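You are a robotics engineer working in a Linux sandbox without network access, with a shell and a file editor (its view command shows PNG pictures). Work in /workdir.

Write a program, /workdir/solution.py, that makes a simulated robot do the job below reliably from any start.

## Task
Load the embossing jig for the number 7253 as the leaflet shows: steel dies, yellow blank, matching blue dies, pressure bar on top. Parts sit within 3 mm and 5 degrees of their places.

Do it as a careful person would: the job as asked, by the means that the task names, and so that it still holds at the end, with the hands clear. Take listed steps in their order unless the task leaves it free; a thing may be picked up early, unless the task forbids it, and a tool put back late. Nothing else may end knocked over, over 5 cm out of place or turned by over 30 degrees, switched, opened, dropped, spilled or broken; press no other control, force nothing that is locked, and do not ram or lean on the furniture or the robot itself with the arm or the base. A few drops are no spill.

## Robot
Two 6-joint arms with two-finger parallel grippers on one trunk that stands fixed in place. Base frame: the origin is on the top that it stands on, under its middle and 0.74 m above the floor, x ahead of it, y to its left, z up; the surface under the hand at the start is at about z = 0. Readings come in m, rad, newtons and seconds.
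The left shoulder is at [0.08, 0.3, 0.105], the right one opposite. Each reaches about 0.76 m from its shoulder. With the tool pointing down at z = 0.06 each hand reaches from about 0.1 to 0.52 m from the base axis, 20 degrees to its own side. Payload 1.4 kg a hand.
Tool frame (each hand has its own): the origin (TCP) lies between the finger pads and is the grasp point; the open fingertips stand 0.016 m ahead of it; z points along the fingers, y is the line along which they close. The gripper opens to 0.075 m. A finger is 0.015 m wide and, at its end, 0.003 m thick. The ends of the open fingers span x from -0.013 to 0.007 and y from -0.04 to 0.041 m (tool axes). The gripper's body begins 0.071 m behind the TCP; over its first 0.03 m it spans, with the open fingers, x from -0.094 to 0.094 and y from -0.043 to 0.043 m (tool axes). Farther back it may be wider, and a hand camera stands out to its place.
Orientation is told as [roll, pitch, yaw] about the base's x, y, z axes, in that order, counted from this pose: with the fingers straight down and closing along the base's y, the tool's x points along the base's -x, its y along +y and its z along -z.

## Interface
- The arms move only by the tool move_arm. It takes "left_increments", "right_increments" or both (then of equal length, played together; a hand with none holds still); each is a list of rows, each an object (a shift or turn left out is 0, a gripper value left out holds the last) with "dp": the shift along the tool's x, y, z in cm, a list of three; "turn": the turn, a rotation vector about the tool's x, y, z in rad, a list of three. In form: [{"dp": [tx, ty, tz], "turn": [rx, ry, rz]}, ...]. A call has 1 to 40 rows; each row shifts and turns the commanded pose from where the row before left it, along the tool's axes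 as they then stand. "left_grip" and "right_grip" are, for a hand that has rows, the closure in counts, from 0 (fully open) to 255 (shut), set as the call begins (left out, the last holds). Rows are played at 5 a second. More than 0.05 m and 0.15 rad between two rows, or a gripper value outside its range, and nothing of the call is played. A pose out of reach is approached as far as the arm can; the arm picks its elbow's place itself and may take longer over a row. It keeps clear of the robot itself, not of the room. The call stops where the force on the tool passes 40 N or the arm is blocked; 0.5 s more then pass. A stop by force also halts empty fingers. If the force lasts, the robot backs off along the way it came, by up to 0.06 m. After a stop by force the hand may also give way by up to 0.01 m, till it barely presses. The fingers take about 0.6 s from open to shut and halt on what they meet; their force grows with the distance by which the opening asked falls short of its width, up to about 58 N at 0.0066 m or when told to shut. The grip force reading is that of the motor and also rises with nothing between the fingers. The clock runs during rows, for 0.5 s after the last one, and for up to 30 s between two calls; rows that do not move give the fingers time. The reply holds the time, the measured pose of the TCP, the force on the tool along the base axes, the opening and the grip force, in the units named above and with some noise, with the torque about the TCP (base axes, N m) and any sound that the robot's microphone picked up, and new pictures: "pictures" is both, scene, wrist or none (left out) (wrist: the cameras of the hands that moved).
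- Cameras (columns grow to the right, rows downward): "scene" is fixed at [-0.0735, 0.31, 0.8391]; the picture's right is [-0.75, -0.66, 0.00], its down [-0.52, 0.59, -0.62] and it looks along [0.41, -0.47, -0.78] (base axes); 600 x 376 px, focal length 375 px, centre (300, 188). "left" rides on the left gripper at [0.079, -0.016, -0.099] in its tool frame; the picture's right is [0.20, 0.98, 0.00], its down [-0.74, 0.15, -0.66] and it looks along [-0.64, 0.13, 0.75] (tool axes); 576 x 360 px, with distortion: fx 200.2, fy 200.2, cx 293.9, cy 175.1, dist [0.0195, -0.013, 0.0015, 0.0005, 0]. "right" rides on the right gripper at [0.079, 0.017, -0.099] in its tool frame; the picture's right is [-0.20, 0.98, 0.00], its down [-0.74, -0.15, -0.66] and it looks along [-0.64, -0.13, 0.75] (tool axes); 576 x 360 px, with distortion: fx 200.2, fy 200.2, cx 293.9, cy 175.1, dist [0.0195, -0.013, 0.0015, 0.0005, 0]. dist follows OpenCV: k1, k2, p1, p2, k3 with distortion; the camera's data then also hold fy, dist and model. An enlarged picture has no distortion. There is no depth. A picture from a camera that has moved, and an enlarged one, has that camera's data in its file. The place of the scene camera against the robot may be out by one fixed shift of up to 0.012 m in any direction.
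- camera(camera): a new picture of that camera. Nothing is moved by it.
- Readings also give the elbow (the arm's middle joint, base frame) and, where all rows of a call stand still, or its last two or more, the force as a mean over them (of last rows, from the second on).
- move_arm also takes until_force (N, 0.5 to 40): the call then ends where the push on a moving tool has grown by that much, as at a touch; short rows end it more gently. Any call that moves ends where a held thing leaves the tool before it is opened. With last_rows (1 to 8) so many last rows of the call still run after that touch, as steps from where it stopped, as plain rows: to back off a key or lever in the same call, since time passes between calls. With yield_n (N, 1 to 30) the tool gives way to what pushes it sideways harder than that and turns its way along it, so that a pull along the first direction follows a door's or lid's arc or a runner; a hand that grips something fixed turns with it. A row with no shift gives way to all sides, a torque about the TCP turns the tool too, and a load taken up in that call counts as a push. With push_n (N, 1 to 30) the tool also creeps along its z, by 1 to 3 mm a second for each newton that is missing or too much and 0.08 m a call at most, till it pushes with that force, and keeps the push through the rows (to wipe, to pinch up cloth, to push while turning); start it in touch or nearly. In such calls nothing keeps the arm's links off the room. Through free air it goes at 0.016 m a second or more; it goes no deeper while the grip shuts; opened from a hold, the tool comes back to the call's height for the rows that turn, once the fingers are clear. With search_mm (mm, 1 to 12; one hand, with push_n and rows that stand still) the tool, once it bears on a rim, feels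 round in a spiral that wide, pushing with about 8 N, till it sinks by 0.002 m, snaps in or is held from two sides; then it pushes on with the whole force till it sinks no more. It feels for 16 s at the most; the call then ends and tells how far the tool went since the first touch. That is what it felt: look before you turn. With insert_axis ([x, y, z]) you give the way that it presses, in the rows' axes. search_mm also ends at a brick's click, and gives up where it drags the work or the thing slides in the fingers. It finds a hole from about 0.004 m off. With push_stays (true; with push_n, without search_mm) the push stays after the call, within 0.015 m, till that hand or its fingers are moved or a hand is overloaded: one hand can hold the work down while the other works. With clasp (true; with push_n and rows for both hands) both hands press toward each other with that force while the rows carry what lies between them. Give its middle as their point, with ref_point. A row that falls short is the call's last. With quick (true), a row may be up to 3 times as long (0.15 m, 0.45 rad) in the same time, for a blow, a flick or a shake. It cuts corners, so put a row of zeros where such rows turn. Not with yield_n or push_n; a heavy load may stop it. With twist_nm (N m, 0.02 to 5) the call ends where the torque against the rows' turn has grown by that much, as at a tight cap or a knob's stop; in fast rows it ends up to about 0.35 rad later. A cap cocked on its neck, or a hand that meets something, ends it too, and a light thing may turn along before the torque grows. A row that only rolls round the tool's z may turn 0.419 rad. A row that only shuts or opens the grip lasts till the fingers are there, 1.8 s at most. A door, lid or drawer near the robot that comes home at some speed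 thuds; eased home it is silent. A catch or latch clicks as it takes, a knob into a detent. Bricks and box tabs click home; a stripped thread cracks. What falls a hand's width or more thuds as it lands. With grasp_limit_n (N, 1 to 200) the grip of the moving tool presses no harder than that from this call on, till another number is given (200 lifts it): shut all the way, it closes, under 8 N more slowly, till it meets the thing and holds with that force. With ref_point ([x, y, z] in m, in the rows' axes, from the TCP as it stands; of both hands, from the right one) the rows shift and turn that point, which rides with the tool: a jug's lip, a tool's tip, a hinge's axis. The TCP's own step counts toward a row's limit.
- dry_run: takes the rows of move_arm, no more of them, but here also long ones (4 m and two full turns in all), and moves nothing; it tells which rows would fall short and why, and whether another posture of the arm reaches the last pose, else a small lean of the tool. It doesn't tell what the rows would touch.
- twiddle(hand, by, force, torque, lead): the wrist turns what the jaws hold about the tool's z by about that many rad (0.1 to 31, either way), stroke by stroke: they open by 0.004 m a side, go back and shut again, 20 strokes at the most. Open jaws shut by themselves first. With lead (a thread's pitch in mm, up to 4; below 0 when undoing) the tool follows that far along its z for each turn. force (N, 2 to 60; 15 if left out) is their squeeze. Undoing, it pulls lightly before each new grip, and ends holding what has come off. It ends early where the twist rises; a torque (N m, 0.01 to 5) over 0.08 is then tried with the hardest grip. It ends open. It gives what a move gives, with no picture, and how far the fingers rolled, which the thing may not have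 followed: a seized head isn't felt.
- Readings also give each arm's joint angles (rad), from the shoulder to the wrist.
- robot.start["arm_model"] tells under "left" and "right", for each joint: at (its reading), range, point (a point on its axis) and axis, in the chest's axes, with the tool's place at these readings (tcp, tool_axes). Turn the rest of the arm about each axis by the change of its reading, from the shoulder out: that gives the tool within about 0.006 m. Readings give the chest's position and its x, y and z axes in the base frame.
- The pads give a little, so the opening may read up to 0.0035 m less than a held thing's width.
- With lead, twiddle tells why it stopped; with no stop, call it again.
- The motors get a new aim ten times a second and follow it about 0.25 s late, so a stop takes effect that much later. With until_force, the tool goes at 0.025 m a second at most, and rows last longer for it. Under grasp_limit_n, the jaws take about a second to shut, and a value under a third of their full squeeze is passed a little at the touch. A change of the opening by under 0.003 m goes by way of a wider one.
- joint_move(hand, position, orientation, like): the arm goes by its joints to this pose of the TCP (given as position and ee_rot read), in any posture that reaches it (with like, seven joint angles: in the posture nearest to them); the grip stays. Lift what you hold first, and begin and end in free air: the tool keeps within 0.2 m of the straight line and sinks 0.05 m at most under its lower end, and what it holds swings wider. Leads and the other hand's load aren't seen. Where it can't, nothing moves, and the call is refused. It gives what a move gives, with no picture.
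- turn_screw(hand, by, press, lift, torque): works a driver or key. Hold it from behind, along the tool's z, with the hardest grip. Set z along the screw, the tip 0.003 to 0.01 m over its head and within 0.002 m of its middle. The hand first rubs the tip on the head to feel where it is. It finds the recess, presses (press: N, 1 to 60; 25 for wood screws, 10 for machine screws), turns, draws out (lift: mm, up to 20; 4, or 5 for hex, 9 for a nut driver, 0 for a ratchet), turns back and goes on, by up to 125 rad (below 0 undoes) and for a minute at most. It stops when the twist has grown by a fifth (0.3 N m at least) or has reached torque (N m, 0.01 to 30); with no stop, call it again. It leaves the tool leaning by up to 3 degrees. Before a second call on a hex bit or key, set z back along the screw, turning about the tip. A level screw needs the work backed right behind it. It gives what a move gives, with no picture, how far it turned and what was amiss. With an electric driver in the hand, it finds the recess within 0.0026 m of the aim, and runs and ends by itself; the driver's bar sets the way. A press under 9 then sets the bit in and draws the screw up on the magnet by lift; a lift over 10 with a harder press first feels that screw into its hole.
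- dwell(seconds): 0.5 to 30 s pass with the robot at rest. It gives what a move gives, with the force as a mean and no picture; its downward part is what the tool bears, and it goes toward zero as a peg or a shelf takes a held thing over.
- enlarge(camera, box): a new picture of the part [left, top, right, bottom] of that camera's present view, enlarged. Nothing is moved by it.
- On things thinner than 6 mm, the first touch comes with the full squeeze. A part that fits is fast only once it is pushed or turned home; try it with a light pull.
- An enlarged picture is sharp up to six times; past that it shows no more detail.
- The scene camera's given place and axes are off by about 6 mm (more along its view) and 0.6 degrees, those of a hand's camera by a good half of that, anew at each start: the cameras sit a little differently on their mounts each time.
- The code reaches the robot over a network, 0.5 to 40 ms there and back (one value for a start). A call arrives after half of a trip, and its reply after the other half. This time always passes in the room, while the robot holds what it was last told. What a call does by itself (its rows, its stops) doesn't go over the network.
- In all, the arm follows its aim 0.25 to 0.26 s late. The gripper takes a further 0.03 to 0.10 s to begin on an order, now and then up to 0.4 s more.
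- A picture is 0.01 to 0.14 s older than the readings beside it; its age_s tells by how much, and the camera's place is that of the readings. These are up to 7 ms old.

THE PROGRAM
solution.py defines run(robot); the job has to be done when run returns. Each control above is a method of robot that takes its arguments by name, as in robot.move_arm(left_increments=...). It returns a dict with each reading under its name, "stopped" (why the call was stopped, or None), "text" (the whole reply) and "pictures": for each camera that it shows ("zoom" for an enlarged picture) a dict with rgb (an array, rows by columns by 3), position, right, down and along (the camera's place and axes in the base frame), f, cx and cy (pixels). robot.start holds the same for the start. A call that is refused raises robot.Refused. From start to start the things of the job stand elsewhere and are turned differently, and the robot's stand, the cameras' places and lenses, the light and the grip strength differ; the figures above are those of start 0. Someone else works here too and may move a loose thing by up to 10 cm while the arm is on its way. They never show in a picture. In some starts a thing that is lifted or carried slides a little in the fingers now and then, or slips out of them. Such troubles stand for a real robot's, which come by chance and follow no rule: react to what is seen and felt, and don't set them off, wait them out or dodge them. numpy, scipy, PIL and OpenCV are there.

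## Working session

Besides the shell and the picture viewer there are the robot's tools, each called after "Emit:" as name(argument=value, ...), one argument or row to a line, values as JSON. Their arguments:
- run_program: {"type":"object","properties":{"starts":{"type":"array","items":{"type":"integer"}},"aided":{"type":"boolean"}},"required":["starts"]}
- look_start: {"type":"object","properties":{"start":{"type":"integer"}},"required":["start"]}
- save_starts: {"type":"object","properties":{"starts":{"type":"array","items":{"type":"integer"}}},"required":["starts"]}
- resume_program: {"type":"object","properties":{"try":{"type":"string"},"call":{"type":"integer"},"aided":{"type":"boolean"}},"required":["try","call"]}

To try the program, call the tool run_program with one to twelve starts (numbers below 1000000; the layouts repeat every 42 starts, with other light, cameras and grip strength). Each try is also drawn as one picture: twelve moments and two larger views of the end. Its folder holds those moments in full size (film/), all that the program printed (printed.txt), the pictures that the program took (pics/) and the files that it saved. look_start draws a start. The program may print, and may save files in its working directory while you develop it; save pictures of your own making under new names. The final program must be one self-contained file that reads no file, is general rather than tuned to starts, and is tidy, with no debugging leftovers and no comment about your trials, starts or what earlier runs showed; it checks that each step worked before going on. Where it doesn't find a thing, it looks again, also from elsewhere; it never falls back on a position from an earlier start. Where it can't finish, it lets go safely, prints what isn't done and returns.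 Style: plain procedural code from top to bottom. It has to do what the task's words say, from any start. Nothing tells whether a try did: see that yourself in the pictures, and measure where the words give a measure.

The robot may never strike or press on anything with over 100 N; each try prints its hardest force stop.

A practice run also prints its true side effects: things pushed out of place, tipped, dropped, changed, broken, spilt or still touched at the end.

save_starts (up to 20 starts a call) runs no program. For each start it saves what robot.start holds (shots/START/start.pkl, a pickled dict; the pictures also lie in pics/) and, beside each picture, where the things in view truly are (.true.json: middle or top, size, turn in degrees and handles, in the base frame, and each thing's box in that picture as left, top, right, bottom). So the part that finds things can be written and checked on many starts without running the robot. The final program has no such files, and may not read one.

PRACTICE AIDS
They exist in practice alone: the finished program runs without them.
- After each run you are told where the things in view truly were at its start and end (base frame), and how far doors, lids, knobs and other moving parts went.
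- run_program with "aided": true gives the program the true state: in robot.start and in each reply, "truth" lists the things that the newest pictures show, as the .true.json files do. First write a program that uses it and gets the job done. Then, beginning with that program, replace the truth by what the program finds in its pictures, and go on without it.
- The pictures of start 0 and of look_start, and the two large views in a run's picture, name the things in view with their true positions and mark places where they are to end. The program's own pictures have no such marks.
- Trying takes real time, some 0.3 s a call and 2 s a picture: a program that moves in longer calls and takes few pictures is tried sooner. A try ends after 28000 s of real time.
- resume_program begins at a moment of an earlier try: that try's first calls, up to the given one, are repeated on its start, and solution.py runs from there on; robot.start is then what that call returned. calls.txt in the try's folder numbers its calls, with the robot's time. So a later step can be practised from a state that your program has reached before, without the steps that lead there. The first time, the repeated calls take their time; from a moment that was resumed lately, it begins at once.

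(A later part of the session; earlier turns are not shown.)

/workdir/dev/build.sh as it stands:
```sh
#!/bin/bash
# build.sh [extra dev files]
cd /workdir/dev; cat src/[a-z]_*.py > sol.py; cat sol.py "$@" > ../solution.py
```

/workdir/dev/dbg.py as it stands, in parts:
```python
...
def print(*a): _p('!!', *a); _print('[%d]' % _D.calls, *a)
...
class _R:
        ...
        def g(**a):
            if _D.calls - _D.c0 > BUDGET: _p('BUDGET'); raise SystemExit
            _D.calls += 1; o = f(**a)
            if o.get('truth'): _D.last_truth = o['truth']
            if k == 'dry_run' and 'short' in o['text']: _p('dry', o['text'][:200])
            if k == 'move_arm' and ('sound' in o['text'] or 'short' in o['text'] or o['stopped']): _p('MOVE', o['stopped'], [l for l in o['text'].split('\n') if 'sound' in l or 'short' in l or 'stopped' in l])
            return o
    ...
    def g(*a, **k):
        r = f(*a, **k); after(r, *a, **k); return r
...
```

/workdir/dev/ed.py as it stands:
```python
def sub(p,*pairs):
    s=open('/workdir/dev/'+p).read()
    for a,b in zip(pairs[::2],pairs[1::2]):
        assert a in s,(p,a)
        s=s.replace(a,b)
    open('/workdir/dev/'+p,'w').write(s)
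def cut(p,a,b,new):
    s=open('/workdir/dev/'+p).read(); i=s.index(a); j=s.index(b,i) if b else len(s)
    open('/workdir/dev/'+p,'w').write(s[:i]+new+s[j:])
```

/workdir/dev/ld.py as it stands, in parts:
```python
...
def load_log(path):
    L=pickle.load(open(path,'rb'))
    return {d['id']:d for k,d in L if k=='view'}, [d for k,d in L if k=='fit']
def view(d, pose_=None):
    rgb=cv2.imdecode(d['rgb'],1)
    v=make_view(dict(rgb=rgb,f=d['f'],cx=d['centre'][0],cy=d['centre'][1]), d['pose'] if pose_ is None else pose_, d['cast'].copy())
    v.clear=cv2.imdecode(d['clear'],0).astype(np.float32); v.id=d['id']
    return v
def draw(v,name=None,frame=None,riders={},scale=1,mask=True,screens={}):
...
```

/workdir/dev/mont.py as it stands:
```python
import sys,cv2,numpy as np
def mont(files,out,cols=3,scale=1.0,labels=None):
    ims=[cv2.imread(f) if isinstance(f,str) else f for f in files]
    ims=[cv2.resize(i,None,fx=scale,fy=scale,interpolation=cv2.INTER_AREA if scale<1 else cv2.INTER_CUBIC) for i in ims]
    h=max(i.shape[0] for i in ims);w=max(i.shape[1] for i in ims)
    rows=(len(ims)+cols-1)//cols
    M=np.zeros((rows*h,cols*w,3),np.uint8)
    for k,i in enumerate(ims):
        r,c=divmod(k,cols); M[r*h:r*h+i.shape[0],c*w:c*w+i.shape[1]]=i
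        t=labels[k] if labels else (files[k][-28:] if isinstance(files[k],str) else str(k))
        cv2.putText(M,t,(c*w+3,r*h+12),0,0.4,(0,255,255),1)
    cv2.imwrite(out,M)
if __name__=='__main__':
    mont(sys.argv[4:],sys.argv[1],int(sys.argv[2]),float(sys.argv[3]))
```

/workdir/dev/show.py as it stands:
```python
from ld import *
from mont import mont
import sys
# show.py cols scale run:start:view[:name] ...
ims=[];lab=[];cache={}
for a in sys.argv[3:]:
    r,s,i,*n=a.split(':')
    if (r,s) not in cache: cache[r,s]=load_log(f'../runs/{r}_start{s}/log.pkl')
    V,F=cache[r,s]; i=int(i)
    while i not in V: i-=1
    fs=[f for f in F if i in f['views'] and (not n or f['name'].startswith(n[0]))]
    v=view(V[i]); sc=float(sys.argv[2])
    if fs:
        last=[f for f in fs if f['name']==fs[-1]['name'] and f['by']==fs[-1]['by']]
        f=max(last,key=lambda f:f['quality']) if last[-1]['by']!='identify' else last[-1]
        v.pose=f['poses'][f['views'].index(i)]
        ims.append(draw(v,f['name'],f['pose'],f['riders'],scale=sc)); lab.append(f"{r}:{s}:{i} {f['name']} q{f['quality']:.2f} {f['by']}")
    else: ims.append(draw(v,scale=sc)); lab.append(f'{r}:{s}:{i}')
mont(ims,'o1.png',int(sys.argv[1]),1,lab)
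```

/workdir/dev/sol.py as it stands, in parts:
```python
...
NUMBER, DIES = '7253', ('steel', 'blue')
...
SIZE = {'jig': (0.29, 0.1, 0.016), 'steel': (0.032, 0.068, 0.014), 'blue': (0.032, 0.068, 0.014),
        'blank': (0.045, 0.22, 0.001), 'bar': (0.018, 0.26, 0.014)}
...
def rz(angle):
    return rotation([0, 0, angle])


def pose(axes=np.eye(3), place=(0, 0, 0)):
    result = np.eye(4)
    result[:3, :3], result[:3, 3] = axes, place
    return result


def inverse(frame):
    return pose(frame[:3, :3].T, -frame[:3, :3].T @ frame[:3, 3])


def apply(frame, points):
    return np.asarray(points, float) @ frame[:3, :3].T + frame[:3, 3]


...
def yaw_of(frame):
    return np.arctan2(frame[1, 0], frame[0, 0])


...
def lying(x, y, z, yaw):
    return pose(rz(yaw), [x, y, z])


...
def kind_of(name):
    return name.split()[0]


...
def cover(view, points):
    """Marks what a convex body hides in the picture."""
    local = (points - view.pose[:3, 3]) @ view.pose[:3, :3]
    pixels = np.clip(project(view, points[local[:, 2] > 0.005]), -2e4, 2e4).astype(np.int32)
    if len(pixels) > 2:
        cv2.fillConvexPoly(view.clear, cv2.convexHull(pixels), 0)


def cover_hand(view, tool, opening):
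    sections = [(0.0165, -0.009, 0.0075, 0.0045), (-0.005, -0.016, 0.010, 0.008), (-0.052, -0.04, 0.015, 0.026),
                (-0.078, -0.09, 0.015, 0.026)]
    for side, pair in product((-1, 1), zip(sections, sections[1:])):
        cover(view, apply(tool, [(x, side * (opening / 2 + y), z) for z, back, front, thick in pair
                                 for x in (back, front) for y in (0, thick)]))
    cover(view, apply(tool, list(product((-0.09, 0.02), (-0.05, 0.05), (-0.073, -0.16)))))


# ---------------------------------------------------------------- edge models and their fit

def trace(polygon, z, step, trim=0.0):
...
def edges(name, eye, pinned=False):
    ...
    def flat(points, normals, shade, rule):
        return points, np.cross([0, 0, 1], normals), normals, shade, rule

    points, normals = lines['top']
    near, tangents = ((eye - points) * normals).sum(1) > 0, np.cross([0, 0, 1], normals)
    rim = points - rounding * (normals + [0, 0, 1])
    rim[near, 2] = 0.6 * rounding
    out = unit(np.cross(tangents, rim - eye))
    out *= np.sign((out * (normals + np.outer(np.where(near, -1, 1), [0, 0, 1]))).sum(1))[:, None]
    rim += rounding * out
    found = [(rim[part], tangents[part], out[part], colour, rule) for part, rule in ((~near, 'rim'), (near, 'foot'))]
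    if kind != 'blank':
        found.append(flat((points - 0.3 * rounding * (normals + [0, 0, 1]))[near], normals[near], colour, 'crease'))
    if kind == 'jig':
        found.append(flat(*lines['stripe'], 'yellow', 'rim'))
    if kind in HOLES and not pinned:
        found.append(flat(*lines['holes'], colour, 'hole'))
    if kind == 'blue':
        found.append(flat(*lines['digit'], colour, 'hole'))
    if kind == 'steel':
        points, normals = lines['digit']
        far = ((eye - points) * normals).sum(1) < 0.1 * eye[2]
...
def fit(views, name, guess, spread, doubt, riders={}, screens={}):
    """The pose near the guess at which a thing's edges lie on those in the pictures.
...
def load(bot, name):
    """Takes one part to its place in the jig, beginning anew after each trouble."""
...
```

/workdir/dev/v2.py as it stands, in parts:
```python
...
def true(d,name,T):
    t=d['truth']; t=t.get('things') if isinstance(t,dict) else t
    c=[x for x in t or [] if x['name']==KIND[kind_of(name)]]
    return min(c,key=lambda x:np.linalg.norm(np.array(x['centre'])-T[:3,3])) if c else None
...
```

View /workdir/dev/o1.png

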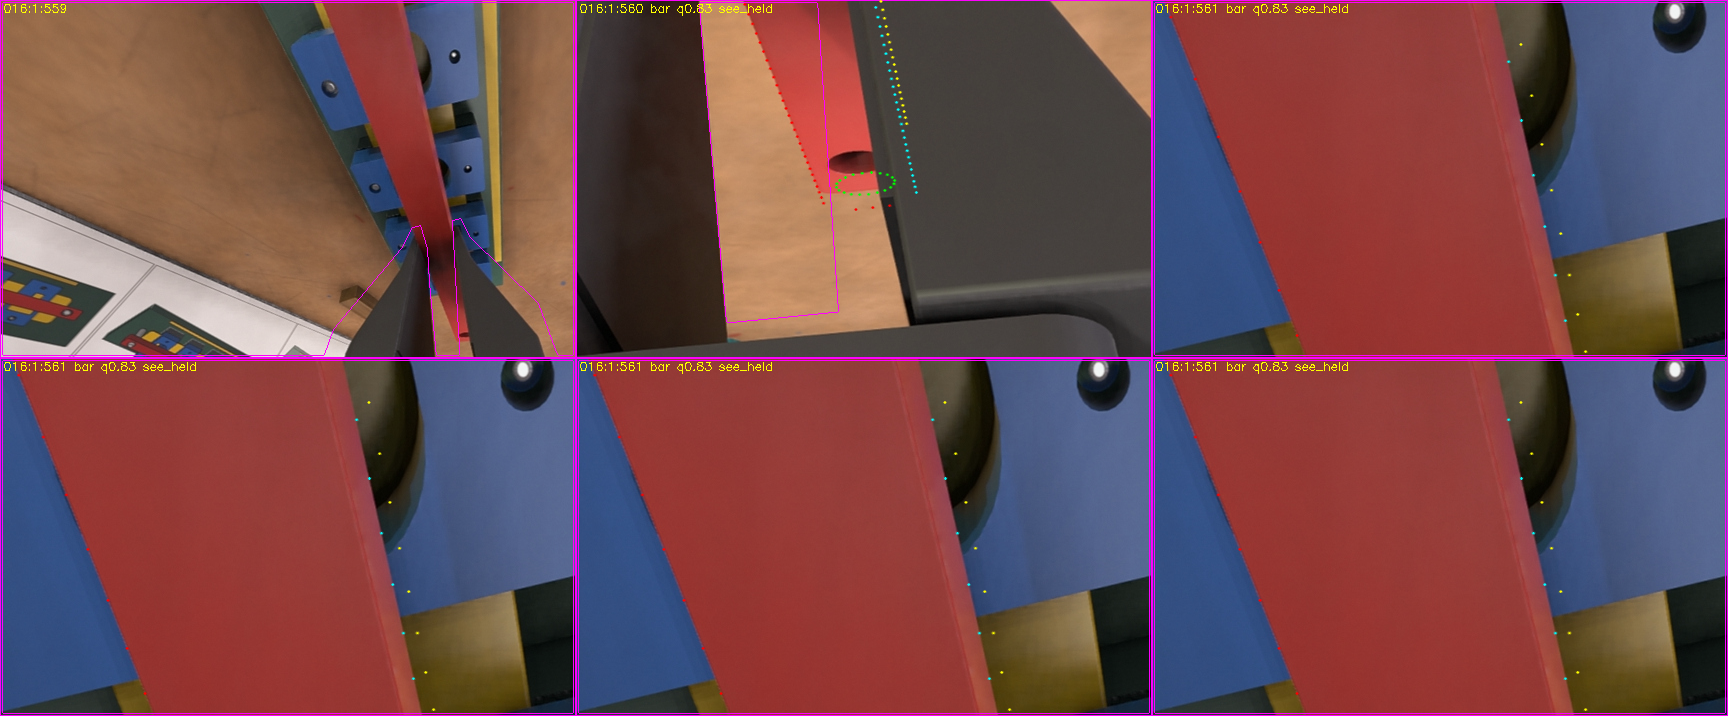

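```bash
cd /workdir/dev; cat > w1.py <<'E'
from ld import *
import sol
orig=sol.edges
def nocrease(name,eye,pinned=False):
    return [e for e in orig(name,eye,pinned) if not (name=='bar' and e[4]=='crease')]
for s,ids in ((1,(557,569,583,596,609)),(2,(601,612)),(3,(562,568,576)),(6,(562,568,577,597))):
    V,F=load_log(f'../runs/016_start{s}/log.pkl')
    for i in ids:
        fs=[f for f in F if f['name']=='bar' and i in f['views']]
        if not fs: print(s,i,'none'); continue
        f=fs[0]; j=[g for g in F if g['name']=='jig' and f['views'][0] in g['views']][-1]
        vs=[view(V[k],p) for k,p in zip(f['views'],f['poses'])]
        J=f['poses'][0]@inverse(j['poses'][0])@j['pose']
        tr=[t for t in V[i]['truth'] if t['name']=='pressure bar'][0]; tj=[t for t in V[i]['truth'] if t['name']=='embossing jig'][0]
        rel=rz(-np.radians(tj['yaw']))@(np.array(tr['centre'])-tj['centre'])
        out=[]
        for e in (orig,nocrease):
            sol.edges=e
            r=sol.fit(vs,'bar',f['guess'],f['spread'],0.004)
            r=sol.fit(vs,'bar',r.pose,f['spread'],0.002)
            T=inverse(J)@r.pose
            out.append('%s z%s q%.2f'%(1000*T[:2,3],1000*apply(T,[[0,.117,0],[0,-.117,0]])[:,2],r.quality))
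        print(s,i,*out,'| true',1000*rel[:2],1000*np.array(tr['foot_top_z'])-5,tr['tilt'],tr['size'])
E
python3 w1.py; python3 - <<'E'
import json,glob
for s in range(32):
    t=json.load(open(glob.glob(f'/workdir/shots/{s}/**/*scene.true.json',recursive=True)[0]))
    t=t['things'] if isinstance(t,dict) else t
    print(s,[(x['name'][:9],[round(c,2) for c in x['centre'][:2]],round(x['yaw'])) for x in t if x['name'] in('pressure bar','embossing jig','plate blank')])
E
```

```text
1 557 [ 3.3 -4.9] z[72.6 73.8] q0.83 [ 3.3 -3.7] z[69.2 68.3] q0.97 | true [ 6.4 -3.1] [66. 82.] 2 [0.26, 0.018, 0.014]
1 569 [ 1.5 -4. ] z[73.  71.7] q0.83 [ 1.5 -2.7] z[69.4 66.3] q0.96 | true [ 4.8 -1.5] [66. 80.] 1 [0.26, 0.018, 0.014]
1 583 [0.4 0.5] z[72.5 71.5] q0.83 [0.5 1.9] z[68.7 66.3] q0.96 | true [4.4 2.6] [66. 80.] 0 [0.26, 0.018, 0.014]
1 596 [ 3.9 -0.6] z[72.4 71.3] q0.82 [4.  0.7] z[69.5 65.8] q0.96 | true [8.2 0.7] [66. 80.] 1 [0.26, 0.018, 0.014]
1 609 [ 0.8 -1.1] z[71.3 71.7] q0.84 [0.8 0.1] z[69.5 65.9] q0.96 | true [6. 1.] [66. 80.] 1 [0.26, 0.018, 0.014]
2 601 [ 1.5 -4.5] z[75.5 73.2] q0.85 [ 1.5 -3.5] z[71.1 69.2] q1.00 | true [-5. -3.] [66. 87.] 2 [0.26, 0.018, 0.014]
2 612 [-1.6 -1.1] z[69.1 71.4] q0.88 [-1.9 -0.1] z[64.6 68.6] q0.99 | true [-8.  0.] [66. 80.] 0 [0.26, 0.018, 0.014]
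3 562 [ 2.6 -4.2] z[81.4 77.9] q0.88 [ 2.9 -4.2] z[81.4 77.7] q0.97 | true [ 6.1 -3.5] [77. 95.] 1 [0.26, 0.018, 0.014]
3 568 [-1.  -0.4] z[70.7 73.2] q0.89 [-0.1 -0.3] z[72.4 72.7] q0.98 | true [1.9 0.5] [72. 86.] 0 [0.26, 0.018, 0.014]
3 576 [-2.2  0.6] z[65.  68.1] q0.90 [-0.8  0.7] z[66.8 67.4] q0.96 | true [2.6 1.7] [66. 80.] 0 [0.26, 0.018, 0.014]
6 562 [-0.8  2.7] z[79.8 77.3] q0.88 [-0.8  2.8] z[80.  77.2] q1.00 | true [-11.2   2.3] [76. 94.] 2 [0.26, 0.018, 0.014]
6 568 [1.5 0.1] z[74.9 74.4] q0.90 [1.5 0.1] z[75.1 74.1] q0.99 | true [-8.9  0.1] [74. 89.] 1 [0.26, 0.018, 0.014]
6 577 [ 1.2 -0.6] z[65.4 68.3] q0.94 [ 1.2 -0.5] z[65.9 66.7] q1.00 | true [-8.5 -0.8] [66. 80.] 0 [0.26, 0.018, 0.014]
6 597 [-3.3 -0. ] z[47.7 48.9] q0.97 [-3.3 -0. ] z[48.5 49. ] q0.99 | true [0. 0.] [48. 63.] 1 [0.26, 0.018, 0.014]
0 [('embossing', [0.25, -0.1], -140), ('plate bla', [0.52, 0.06], -85), ('pressure ', [0.49, -0.23], 119)]
1 [('embossing', [0.32, -0.02], -109), ('plate bla', [0.49, 0.14], -95), ('pressure ', [0.52, -0.13], 104)]
2 [('embossing', [0.34, -0.03], -90), ('plate bla', [0.49, 0.17], -99), ('pressure ', [0.51, -0.16], 79)]
3 [('embossing', [0.25, -0.06], -15), ('plate bla', [0.45, 0.16], -97), ('pressure ', [0.45, -0.16], -89)]
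4 [('embossing', [0.27, -0.33], 75), ('plate bla', [0.47, -0.22], -106), ('pressure ', [0.45, -0.55], -91)]
5 [('embossing', [0.34, -0.03], -90), ('plate bla', [0.47, 0.11], -69), ('pressure ', [0.5, -0.14], -113)]
6 [('embossing', [0.27, -0.08], 154), ('plate bla', [0.49, 0.03], -92), ('pressure ', [0.51, -0.27], -85)]
7 [('embossing', [0.24, -0.16], -88), ('plate bla', [0.46, 0.09], -79), ('pressure ', [0.47, -0.3], 111)]
8 [('embossing', [0.34, -0.13], -90), ('plate bla', [0.47, 0.04], -77), ('pressure ', [0.27, -0.53], 26)]
9 [('embossing', [0.34, -0.03], -90), ('plate bla', [0.49, 0.12], -96), ('pressure ', [0.48, -0.36], -77)]
10 [('embossing', [0.3, 0.24], 73), ('plate bla', [0.54, 0.09], -132), ('pressure ', [0.26, -0.11], 41)]
11 [('embossing', [0.46, 0.22], 48), ('plate bla', [0.52, 0.13], -139), ('pressure ', [0.31, -0.04], -102)]
12 [('embossing', [0.34, -0.03], -90), ('plate bla', [0.49, 0.08], -90), ('pressure ', [0.48, -0.39], 126)]
13 [('embossing', [0.34, -0.03], -90), ('plate bla', [0.47, 0.18], -73), ('pressure ', [0.51, -0.19], 102)]
14 [('embossing', [0.34, -0.03], -90), ('plate bla', [0.44, 0.15], -86), ('pressure ', [0.5, -0.14], -76)]
15 [('embossing', [0.29, -0.16], -167), ('plate bla', [0.54, -0.06], -88), ('pressure ', [0.47, -0.25], -90)]
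16 [('embossing', [0.34, -0.13], -45), ('plate bla', [0.33, 0.1], -41), ('pressure ', [0.54, -0.1], -40)]
17 [('embossing', [0.34, 0.28], 118), ('plate bla', [0.6, 0.19], -115), ('pressure ', [0.33, -0.12], -147)]
18 [('embossing', [0.33, -0.05], -90), ('plate bla', [0.49, 0.09], -95), ('pressure ', [0.48, -0.25], -93)]
19 [('embossing', [0.19, -0.21], 91), ('plate bla', [0.48, 0.05], -77), ('pressure ', [0.33, -0.21], 75)]
20 [('embossing', [0.34, -0.03], -90), ('plate bla', [0.48, 0.13], -90), ('pressure ', [0.47, -0.19], -105)]
21 [('embossing', [0.33, 0.21], -152), ('plate bla', [0.58, 0.2], -142), ('pressure ', [0.41, -0.01], -163)]
22 [('embossing', [0.34, -0.03], -90), ('plate bla', [0.47, 0.15], -113), ('pressure ', [0.47, -0.18], -105)]
23 [('embossing', [0.26, -0.0], 32), ('plate bla', [0.47, 0.13], -85), ('pressure ', [0.45, -0.25], -91)]
24 [('embossing', [0.34, -0.03], -90), ('plate bla', [0.47, 0.06], -96), ('pressure ', [0.38, -0.41], -65)]
25 [('embossing', [0.34, -0.03], -90), ('plate bla', [0.52, 0.07], -87), ('pressure ', [0.51, -0.23], -106)]
26 [('embossing', [0.3, -0.15], -47), ('plate bla', [0.35, 0.09], -44), ('pressure ', [0.56, -0.1], -34)]
27 [('embossing', [0.35, 0.25], -53), ('plate bla', [0.54, 0.13], -140), ('pressure ', [0.3, -0.09], -150)]
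28 [('embossing', [0.22, -0.09], 147), ('plate bla', [0.53, 0.08], -93), ('pressure ', [0.54, -0.29], -88)]
29 [('embossing', [0.34, -0.03], -90), ('plate bla', [0.5, 0.07], -92), ('pressure ', [0.53, -0.26], 94)]
30 [('embossing', [0.2, -0.12], 83), ('plate bla', [0.52, 0.03], -89), ('pressure ', [0.44, -0.27], -76)]
31 [('embossing', [0.26, -0.01], -153), ('plate bla', [0.48, 0.14], -82), ('pressure ', [0.47, -0.13], 89)]
```

```bash
cd /workdir/dev; python3 show.py 3 1.0 016:6:574:bar 016:6:575:bar 016:6:576:bar 016:2:611:bar 016:3:575:bar 016:6:596:bar
```

```text
(no output)
```

View /workdir/dev/o1.png

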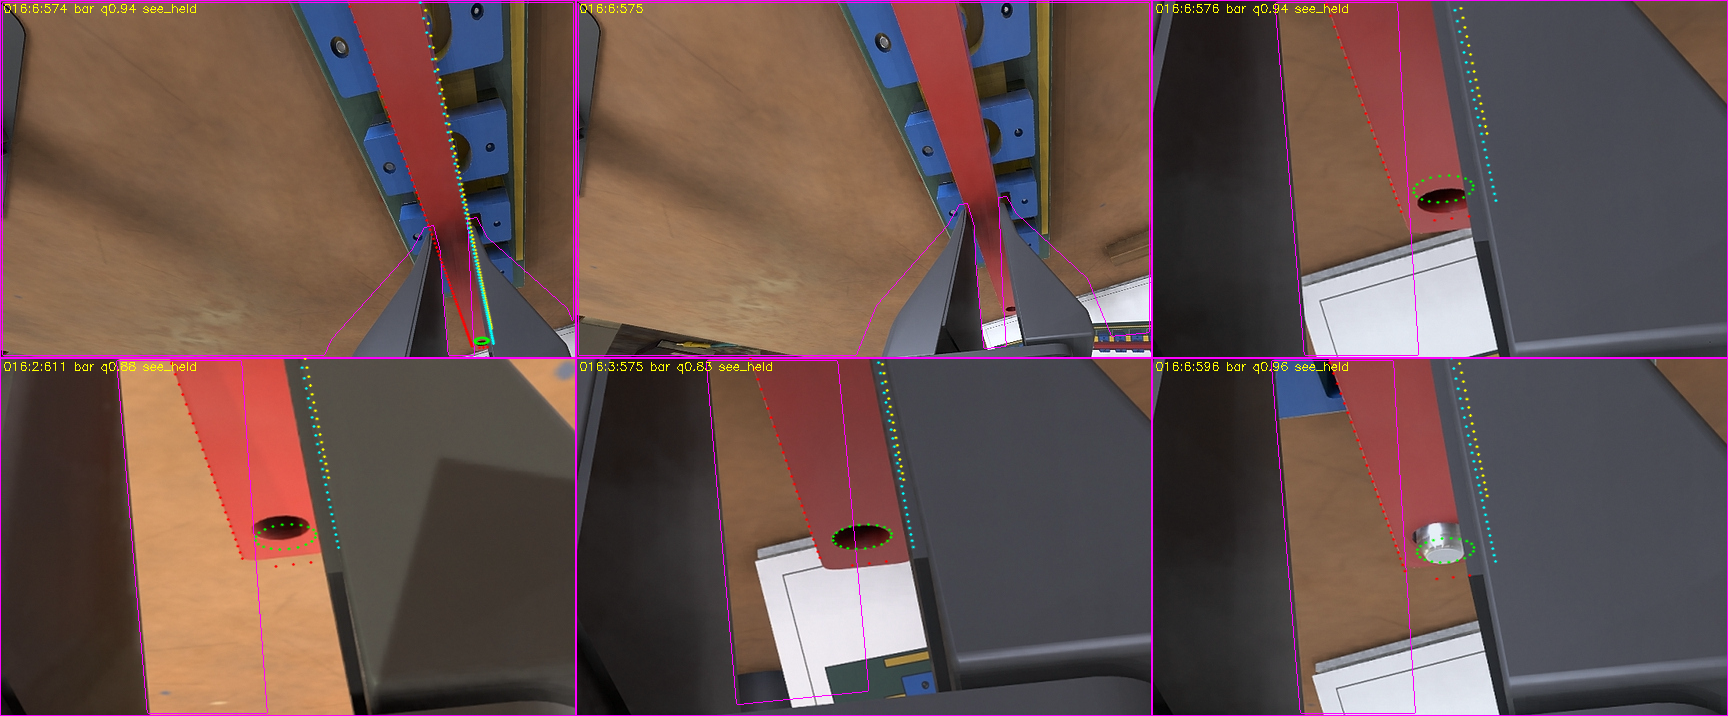

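```bash
cd /workdir/dev; cat ed.py; python3 - <<'E'
from ed import *
cut('src/b_vision.py','def cover_hand','# ---------------------------------------------------------------- edge models','''def cover_hand(view, tool, opening):
    """Marks what the fingers and the gripper's body hide. A finger's front edge stands back from its pad."""
    sections = [(0.0165, -0.009, 0.0075, 0.0045, 0), (-0.005, -0.016, 0.010, 0.008, 0),
                (-0.052, -0.04, 0.015, 0.026, 0.003), (-0.078, -0.09, 0.015, 0.026, 0.0035)]
    for side, pair in product((-1, 1), zip(sections, sections[1:])):
        cover(view, apply(tool, [(x, side * (opening / 2 + y), z) for z, back, front, thick, recess in pair
                                 for x, y in ((back, 0), (back, thick), (front, recess), (front, thick))]))
    cover(view, apply(tool, list(product((-0.09, 0.02), (-0.05, 0.05), (-0.073, -0.16)))))


''')
sub('src/b_vision.py',"""    if kind != 'blank':
        found.append(flat((points - 0.3 * rounding * (normals + [0, 0, 1]))[near], normals[near], colour, 'crease'))
""","""    apart = ((eye - points) * normals).sum(1) * height > 0.003 * np.linalg.norm(eye - points, axis=1)
    found.append(flat((points - 0.3 * rounding * (normals + [0, 0, 1]))[apart], normals[apart], colour, 'crease'))
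""")
E
./build.sh; cat >> ld.py <<'E'
def remask(v,d):
    v.clear=np.ones_like(v.clear); v.clear[:3], v.clear[-3:], v.clear[:, :3], v.clear[:, -3:] = 0, 0, 0, 0
    if 'tool' in d: cover_hand(v, v.pose@inverse(d['pose'])@d['tool'], d['width'])
    return v
E
cat > w1.py <<'E'
from ld import *
from mont import mont
import sol
ims=[]
for s,ids in ((1,(557,569,583,596,609)),(2,(601,612)),(3,(562,568,576)),(6,(562,568,577,597))):
    V,F=load_log(f'../runs/016_start{s}/log.pkl')
    for i in ids:
        fs=[f for f in F if f['name']=='bar' and i in f['views']]
        f=fs[0]; j=[g for g in F if g['name']=='jig' and f['views'][0] in g['views']][-1]
        vs=[remask(view(V[k],p),V[k]) for k,p in zip(f['views'],f['poses'])]
        J=f['poses'][0]@inverse(j['poses'][0])@j['pose']
        tr=[t for t in V[i]['truth'] if t['name']=='pressure bar'][0]; tj=[t for t in V[i]['truth'] if t['name']=='embossing jig'][0]
        rel=rz(-np.radians(tj['yaw']))@(np.array(tr['centre'])-tj['centre'])
        r=sol.fit(vs,'bar',f['guess'],f['spread'],0.004)
        r=sol.fit(vs,'bar',r.pose,f['spread'],0.002)
        T=inverse(J)@r.pose
        print(s,i,'%s z%s q%.2f'%(1000*T[:2,3],1000*apply(T,[[0,.117,0],[0,-.117,0]])[:,2],r.quality),'| true',1000*rel[:2],1000*np.array(tr['foot_top_z'])-5,tr['tilt'], 'sd',1000*np.sqrt(np.diag(r.error))[:3])
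        if i in (569,609,612,576,577,597): ims.append(draw(vs[1],'bar',r.pose))
mont(ims,'o1.png',3,1)
E
python3 w1.py
```

```text
def sub(p,*pairs):
    s=open('/workdir/dev/'+p).read()
    for a,b in zip(pairs[::2],pairs[1::2]):
        assert a in s,(p,a)
        s=s.replace(a,b)
    open('/workdir/dev/'+p,'w').write(s)
def cut(p,a,b,new):
    s=open('/workdir/dev/'+p).read(); i=s.index(a); j=s.index(b,i) if b else len(s)
    open('/workdir/dev/'+p,'w').write(s[:i]+new+s[j:])Traceback (most recent call last):
  File "/workdir/dev/w1.py", line 14, in <module>
    r=sol.fit(vs,'bar',f['guess'],f['spread'],0.004)
  File "/workdir/dev/sol.py", line 399, in fit
    blocks = [edge_rows(view, name, frame, reach, riders, screens) for view, reach in zip(views, reaches)]
              ~~~~~~~~~^^^^^^^^^^^^^^^^^^^^^^^^^^^^^^^^^^^^^^^^^^^
  File "/workdir/dev/sol.py", line 374, in edge_rows
    for points, tangents, normals, colour, rule in edges(piece, apply(inverse(where), view.pose[:3, 3]), piece != name):
                                                   ~~~~~^^^^^^^^^^^^^^^^^^^^^^^^^^^^^^^^^^^^^^^^^^^^^^^^^^^^^^^^^^^^^^^
  File "/workdir/dev/sol.py", line 277, in edges
    apart = ((eye - points) * normals).sum(1) * height > 0.003 * np.linalg.norm(eye - points, axis=1)
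                                                ^^^^^^
NameError: name 'height' is not defined. Did you mean: 'sight'?
```

View /workdir/dev/o1.png

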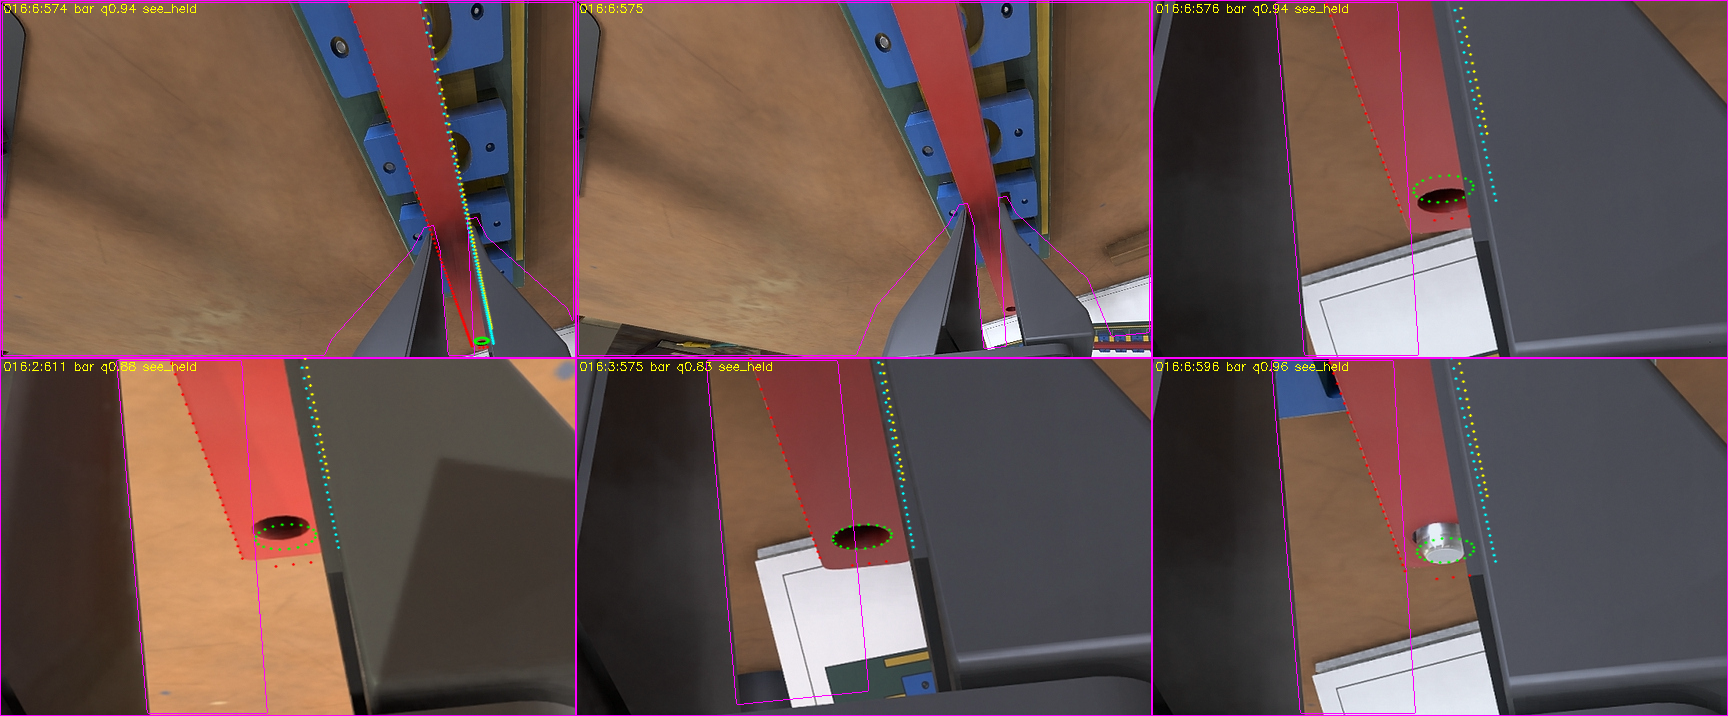

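```bash
cd /workdir/dev; python3 - <<'E'
from ed import *
sub('src/b_vision.py',"sum(1) * height > 0.003 * np","sum(1) * SIZE[kind][2] > 0.002 * np")
E
./build.sh; python3 w1.py
```

```text
1 557 [ 6.5 -3.5] z[67.  68.7] q0.96 | true [ 6.4 -3.1] [66. 82.] 2 sd [1.4 3.8 1.2]
1 569 [ 4.7 -2.4] z[66.5 66.9] q0.98 | true [ 4.8 -1.5] [66. 80.] 1 sd [1.3 3.3 1.1]
1 583 [3.5 2.2] z[66.3 66.8] q0.98 | true [4.4 2.6] [66. 80.] 0 sd [1.4 3.5 1.1]
1 596 [7.5 1.1] z[66.2 66.6] q0.99 | true [8.2 0.7] [66. 80.] 1 sd [1.3 3.5 1. ]
1 609 [4.6 0.5] z[66.  66.7] q0.99 | true [6. 1.] [66. 80.] 1 sd [1.3 3.5 1. ]
2 601 [ 0.1 -3.6] z[71.  69.5] q0.98 | true [-5. -3.] [66. 87.] 2 sd [0.2 5.  2.1]
2 612 [-3.3 -0.1] z[64.9 68. ] q0.96 | true [-8.  0.] [66. 80.] 0 sd [0.3 6.  1.8]
3 562 [ 4.6 -4.3] z[81.5 76.9] q0.98 | true [ 6.1 -3.5] [77. 95.] 1 sd [3.7 1.1 1.6]
3 568 [ 1.5 -0.3] z[72.5 72. ] q0.97 | true [1.9 0.5] [72. 86.] 0 sd [3.2 0.9 1.4]
3 576 [1.8 0.6] z[67.  66.2] q0.97 | true [2.6 1.7] [66. 80.] 0 sd [3.4 1.  1.5]
6 562 [-5.4  2.5] z[79.2 79.7] q0.95 | true [-11.2   2.3] [76. 94.] 2 sd [5.8 2.9 3.4]
6 568 [-3.3 -0. ] z[74.5 76.5] q0.98 | true [-8.9  0.1] [74. 89.] 1 sd [3.1 1.5 1.6]
6 577 [-3.2 -0.7] z[65.4 68.8] q0.99 | true [-8.5 -0.8] [66. 80.] 0 sd [3.5 1.7 1.7]
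6 597 [-0.8  0.1] z[48.7 47.9] q0.85 | true [0. 0.] [48. 63.] 1 sd [18.9  9.6  7.5]
```

View /workdir/dev/o1.png

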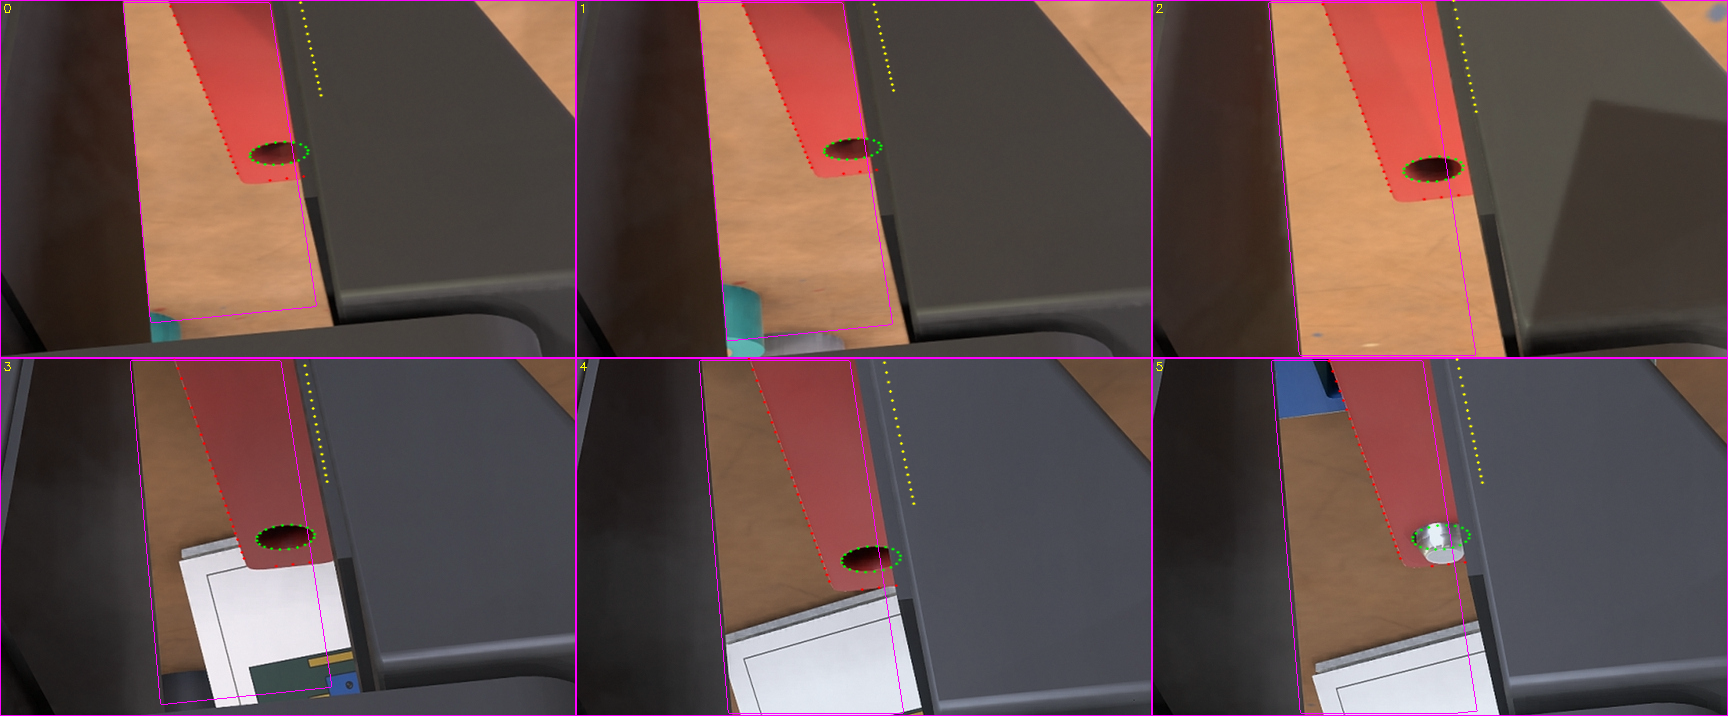

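```bash
cd /workdir/dev; cat > w1.py <<'E'
from ld import *
from mont import mont
import sol
ims=[]
for s,ids in ((1,(557,569,583,596,609)),(2,(601,612)),(3,(562,568,576)),(6,(562,568,577,597))):
    V,F=load_log(f'../runs/016_start{s}/log.pkl')
    for i in ids:
        fs=[f for f in F if f['name']=='bar' and i in f['views']]
        f=fs[0]; j=[g for g in F if g['name']=='jig' and f['views'][0] in g['views']][-1]
        vs=[remask(view(V[k],p),V[k]) for k,p in zip(f['views'],f['poses'])]
        J=f['poses'][0]@inverse(j['poses'][0])@j['pose']
        tr=[t for t in V[i]['truth'] if t['name']=='pressure bar'][0]; tj=[t for t in V[i]['truth'] if t['name']=='embossing jig'][0]
        rel=rz(-np.radians(tj['yaw']))@(np.array(tr['centre'])-tj['centre'])
        sp=np.array(f['spread'])*[3,5,3,1,1,1]
        r=sol.fit(vs,'bar',f['guess'],sp,0.006)
        r=sol.fit(vs,'bar',r.pose,sp,0.002)
        T=inverse(J)@r.pose
        c=sol.fit(vs,'bar',J@lying(*T[:2,3],0.066,yaw_of(T)),[0.003,0.02,0.0001,0.001,0.02,0.02],0.004); C=inverse(J)@c.pose
        print(s,i,'%s z%s q%.2f'%(1000*T[:2,3],1000*apply(T,[[0,.117,0],[0,-.117,0]])[:,2],r.quality),'contact %s q%.2f'%(1000*C[:3,3],c.quality),'| true',1000*rel[:2],1000*np.array(tr['foot_top_z'])-5,tr['tilt'])
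E
python3 w1.py
```

```text
1 557 [ 7.  -3.5] z[67.2 68.6] q0.96 contact [ 4.  -2.8 66. ] q0.83 | true [ 6.4 -3.1] [66. 82.] 2
1 569 [ 4.8 -2.4] z[66.5 66.9] q0.99 contact [ 3.4 -2.3 66. ] q0.99 | true [ 4.8 -1.5] [66. 80.] 1
1 583 [3.5 2.2] z[66.3 66.8] q0.98 contact [ 2.7  2.2 66. ] q0.98 | true [4.4 2.6] [66. 80.] 0
1 596 [7.8 1.1] z[66.4 66.5] q0.99 contact [ 6.8  1.1 66. ] q0.99 | true [8.2 0.7] [66. 80.] 1
1 609 [4.7 0.5] z[66.  66.7] q0.99 contact [ 4.5  0.5 66. ] q0.99 | true [6. 1.] [66. 80.] 1
2 601 [-5.2 -3.4] z[71.4 66.9] q0.99 contact [-7.2 -2.4 66. ] q0.99 | true [-5. -3.] [66. 87.] 2
2 612 [-7.4  0.1] z[65.3 66.3] q0.98 contact [-8.1  0.1 66. ] q0.98 | true [-8.  0.] [66. 80.] 0
3 562 [ 4.7 -4.3] z[81.5 76.9] q0.98 contact [ 9.7 -5.9 66. ] q0.36 | true [ 6.1 -3.5] [77. 95.] 1
3 568 [ 1.4 -0.3] z[72.4 72. ] q0.96 contact [14.9 -1.7 66. ] q0.89 | true [1.9 0.5] [72. 86.] 0
3 576 [2.4 0.6] z[67.  65.9] q0.97 contact [ 2.2  0.6 66. ] q0.96 | true [2.6 1.7] [66. 80.] 0
6 562 [-12.8   2.9] z[80.  76.1] q0.96 contact [-16.7   4.8  66. ] q0.42 | true [-11.2   2.3] [76. 94.] 2
6 568 [-7.4  0.1] z[75.1 74.5] q0.96 contact [-26.5   2.1  66. ] q0.88 | true [-8.9  0.1] [74. 89.] 1
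6 577 [-8.1 -0.5] z[66.1 66.5] q0.99 contact [-9.2 -0.4 66. ] q0.99 | true [-8.5 -0.8] [66. 80.] 0
6 597 [ 2.5 -0. ] z[48.4 49.1] q0.86 contact [ 4.6 -3.1 66. ] q0.35 | true [0. 0.] [48. 63.] 1
```

```bash
cd /workdir/dev; cat > w2.py <<'E'
from ld import *
import sol,sys
for s in map(int,sys.argv[1:]):
    V,F=load_log(f'../runs/016_start{s}/log.pkl')
    seen=set(); res=[]
    for f in F:
        if f['by']!='see_held' or kind_of(f['name']) not in DIES or f['views'][0] in seen: continue
        i=f['views'][0]; seen.add(i)
        j=[g for g in F if g['name']=='jig' and i in g['views']]
        if not j: continue
        j=max(j,key=lambda g:g['quality'])
        vs=[remask(view(V[k],p),V[k]) for k,p in zip(f['views'],f['poses'])]
        J=f['poses'][0]@inverse(j['poses'][0])@j['pose']
        kn={'steel':'steel die','blue':'nylon die'}[kind_of(f['name'])]
        tr=min([t for t in V[i]['truth'] if t['name']==kn],key=lambda t:np.linalg.norm(np.array(t['centre'])-f['pose'][:3,3]-[0,0,.007])); tj=[t for t in V[i]['truth'] if t['name']=='embossing jig'][0]
        rel=rz(-np.radians(tj['yaw']))@(np.array(tr['centre'])-tj['centre'])
        r=sol.fit(vs,f['name'],f['guess'],f['spread'],0.004)
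        z=tr['centre'][2]-0.005-(0.008 if kn=='steel die' else 0.007)
        res.append([kn=='steel die',(inverse(J)@f['pose'])[2,3]-z,(inverse(J)@r.pose)[2,3]-z,f['quality']/1000,r.quality/1000])
    res=np.array(res)
    for k in (1,0):
        m=res[:,0]==k
        if m.any(): print(s,'steel' if k else 'blue',m.sum(),np.round(1000*res[m,1:].mean(0),2).tolist(),np.round(1000*res[m,1:].std(0),2).tolist())
E
python3 w2.py 1 2 3 & python3 w2.py 6 5 17; wait; grep -c "both" ../runs/016_start*/dbg.txt
```

```text
6 steel 16 [0.04, 0.01, 0.84, 0.84] [0.62, 0.64, 0.07, 0.07]
6 blue 18 [0.57, 0.54, 0.66, 0.65] [0.4, 0.41, 0.04, 0.04]
5 steel 24 [-0.46, -0.64, 0.76, 0.74] [0.67, 0.86, 0.05, 0.05]
5 blue 16 [0.45, 0.39, 0.64, 0.63] [0.32, 0.44, 0.04, 0.05]
17 steel 16 [0.18, 0.11, 0.8, 0.8] [0.45, 0.47, 0.05, 0.05]
1 steel 26 [0.06, -0.24, 0.77, 0.76] [0.58, 0.5, 0.04, 0.04]
1 blue 16 [0.65, 0.44, 0.71, 0.71] [0.29, 0.36, 0.04, 0.04]
2 steel 20 [-0.08, -0.01, 0.8, 0.79] [0.68, 0.93, 0.05, 0.05]
2 blue 18 [0.58, 0.57, 0.73, 0.73] [0.34, 0.34, 0.03, 0.03]
3 steel 18 [0.03, 0.0, 0.8, 0.8] [0.57, 0.55, 0.05, 0.05]
3 blue 16 [0.58, 0.58, 0.66, 0.66] [0.24, 0.24, 0.06, 0.07]
../runs/016_start0/dbg.txt:18
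../runs/016_start1/dbg.txt:98
../runs/016_start10/dbg.txt:4
../runs/016_start17/dbg.txt:16
../runs/016_start2/dbg.txt:82
../runs/016_start3/dbg.txt:59
../runs/016_start5/dbg.txt:60
../runs/016_start6/dbg.txt:46
```

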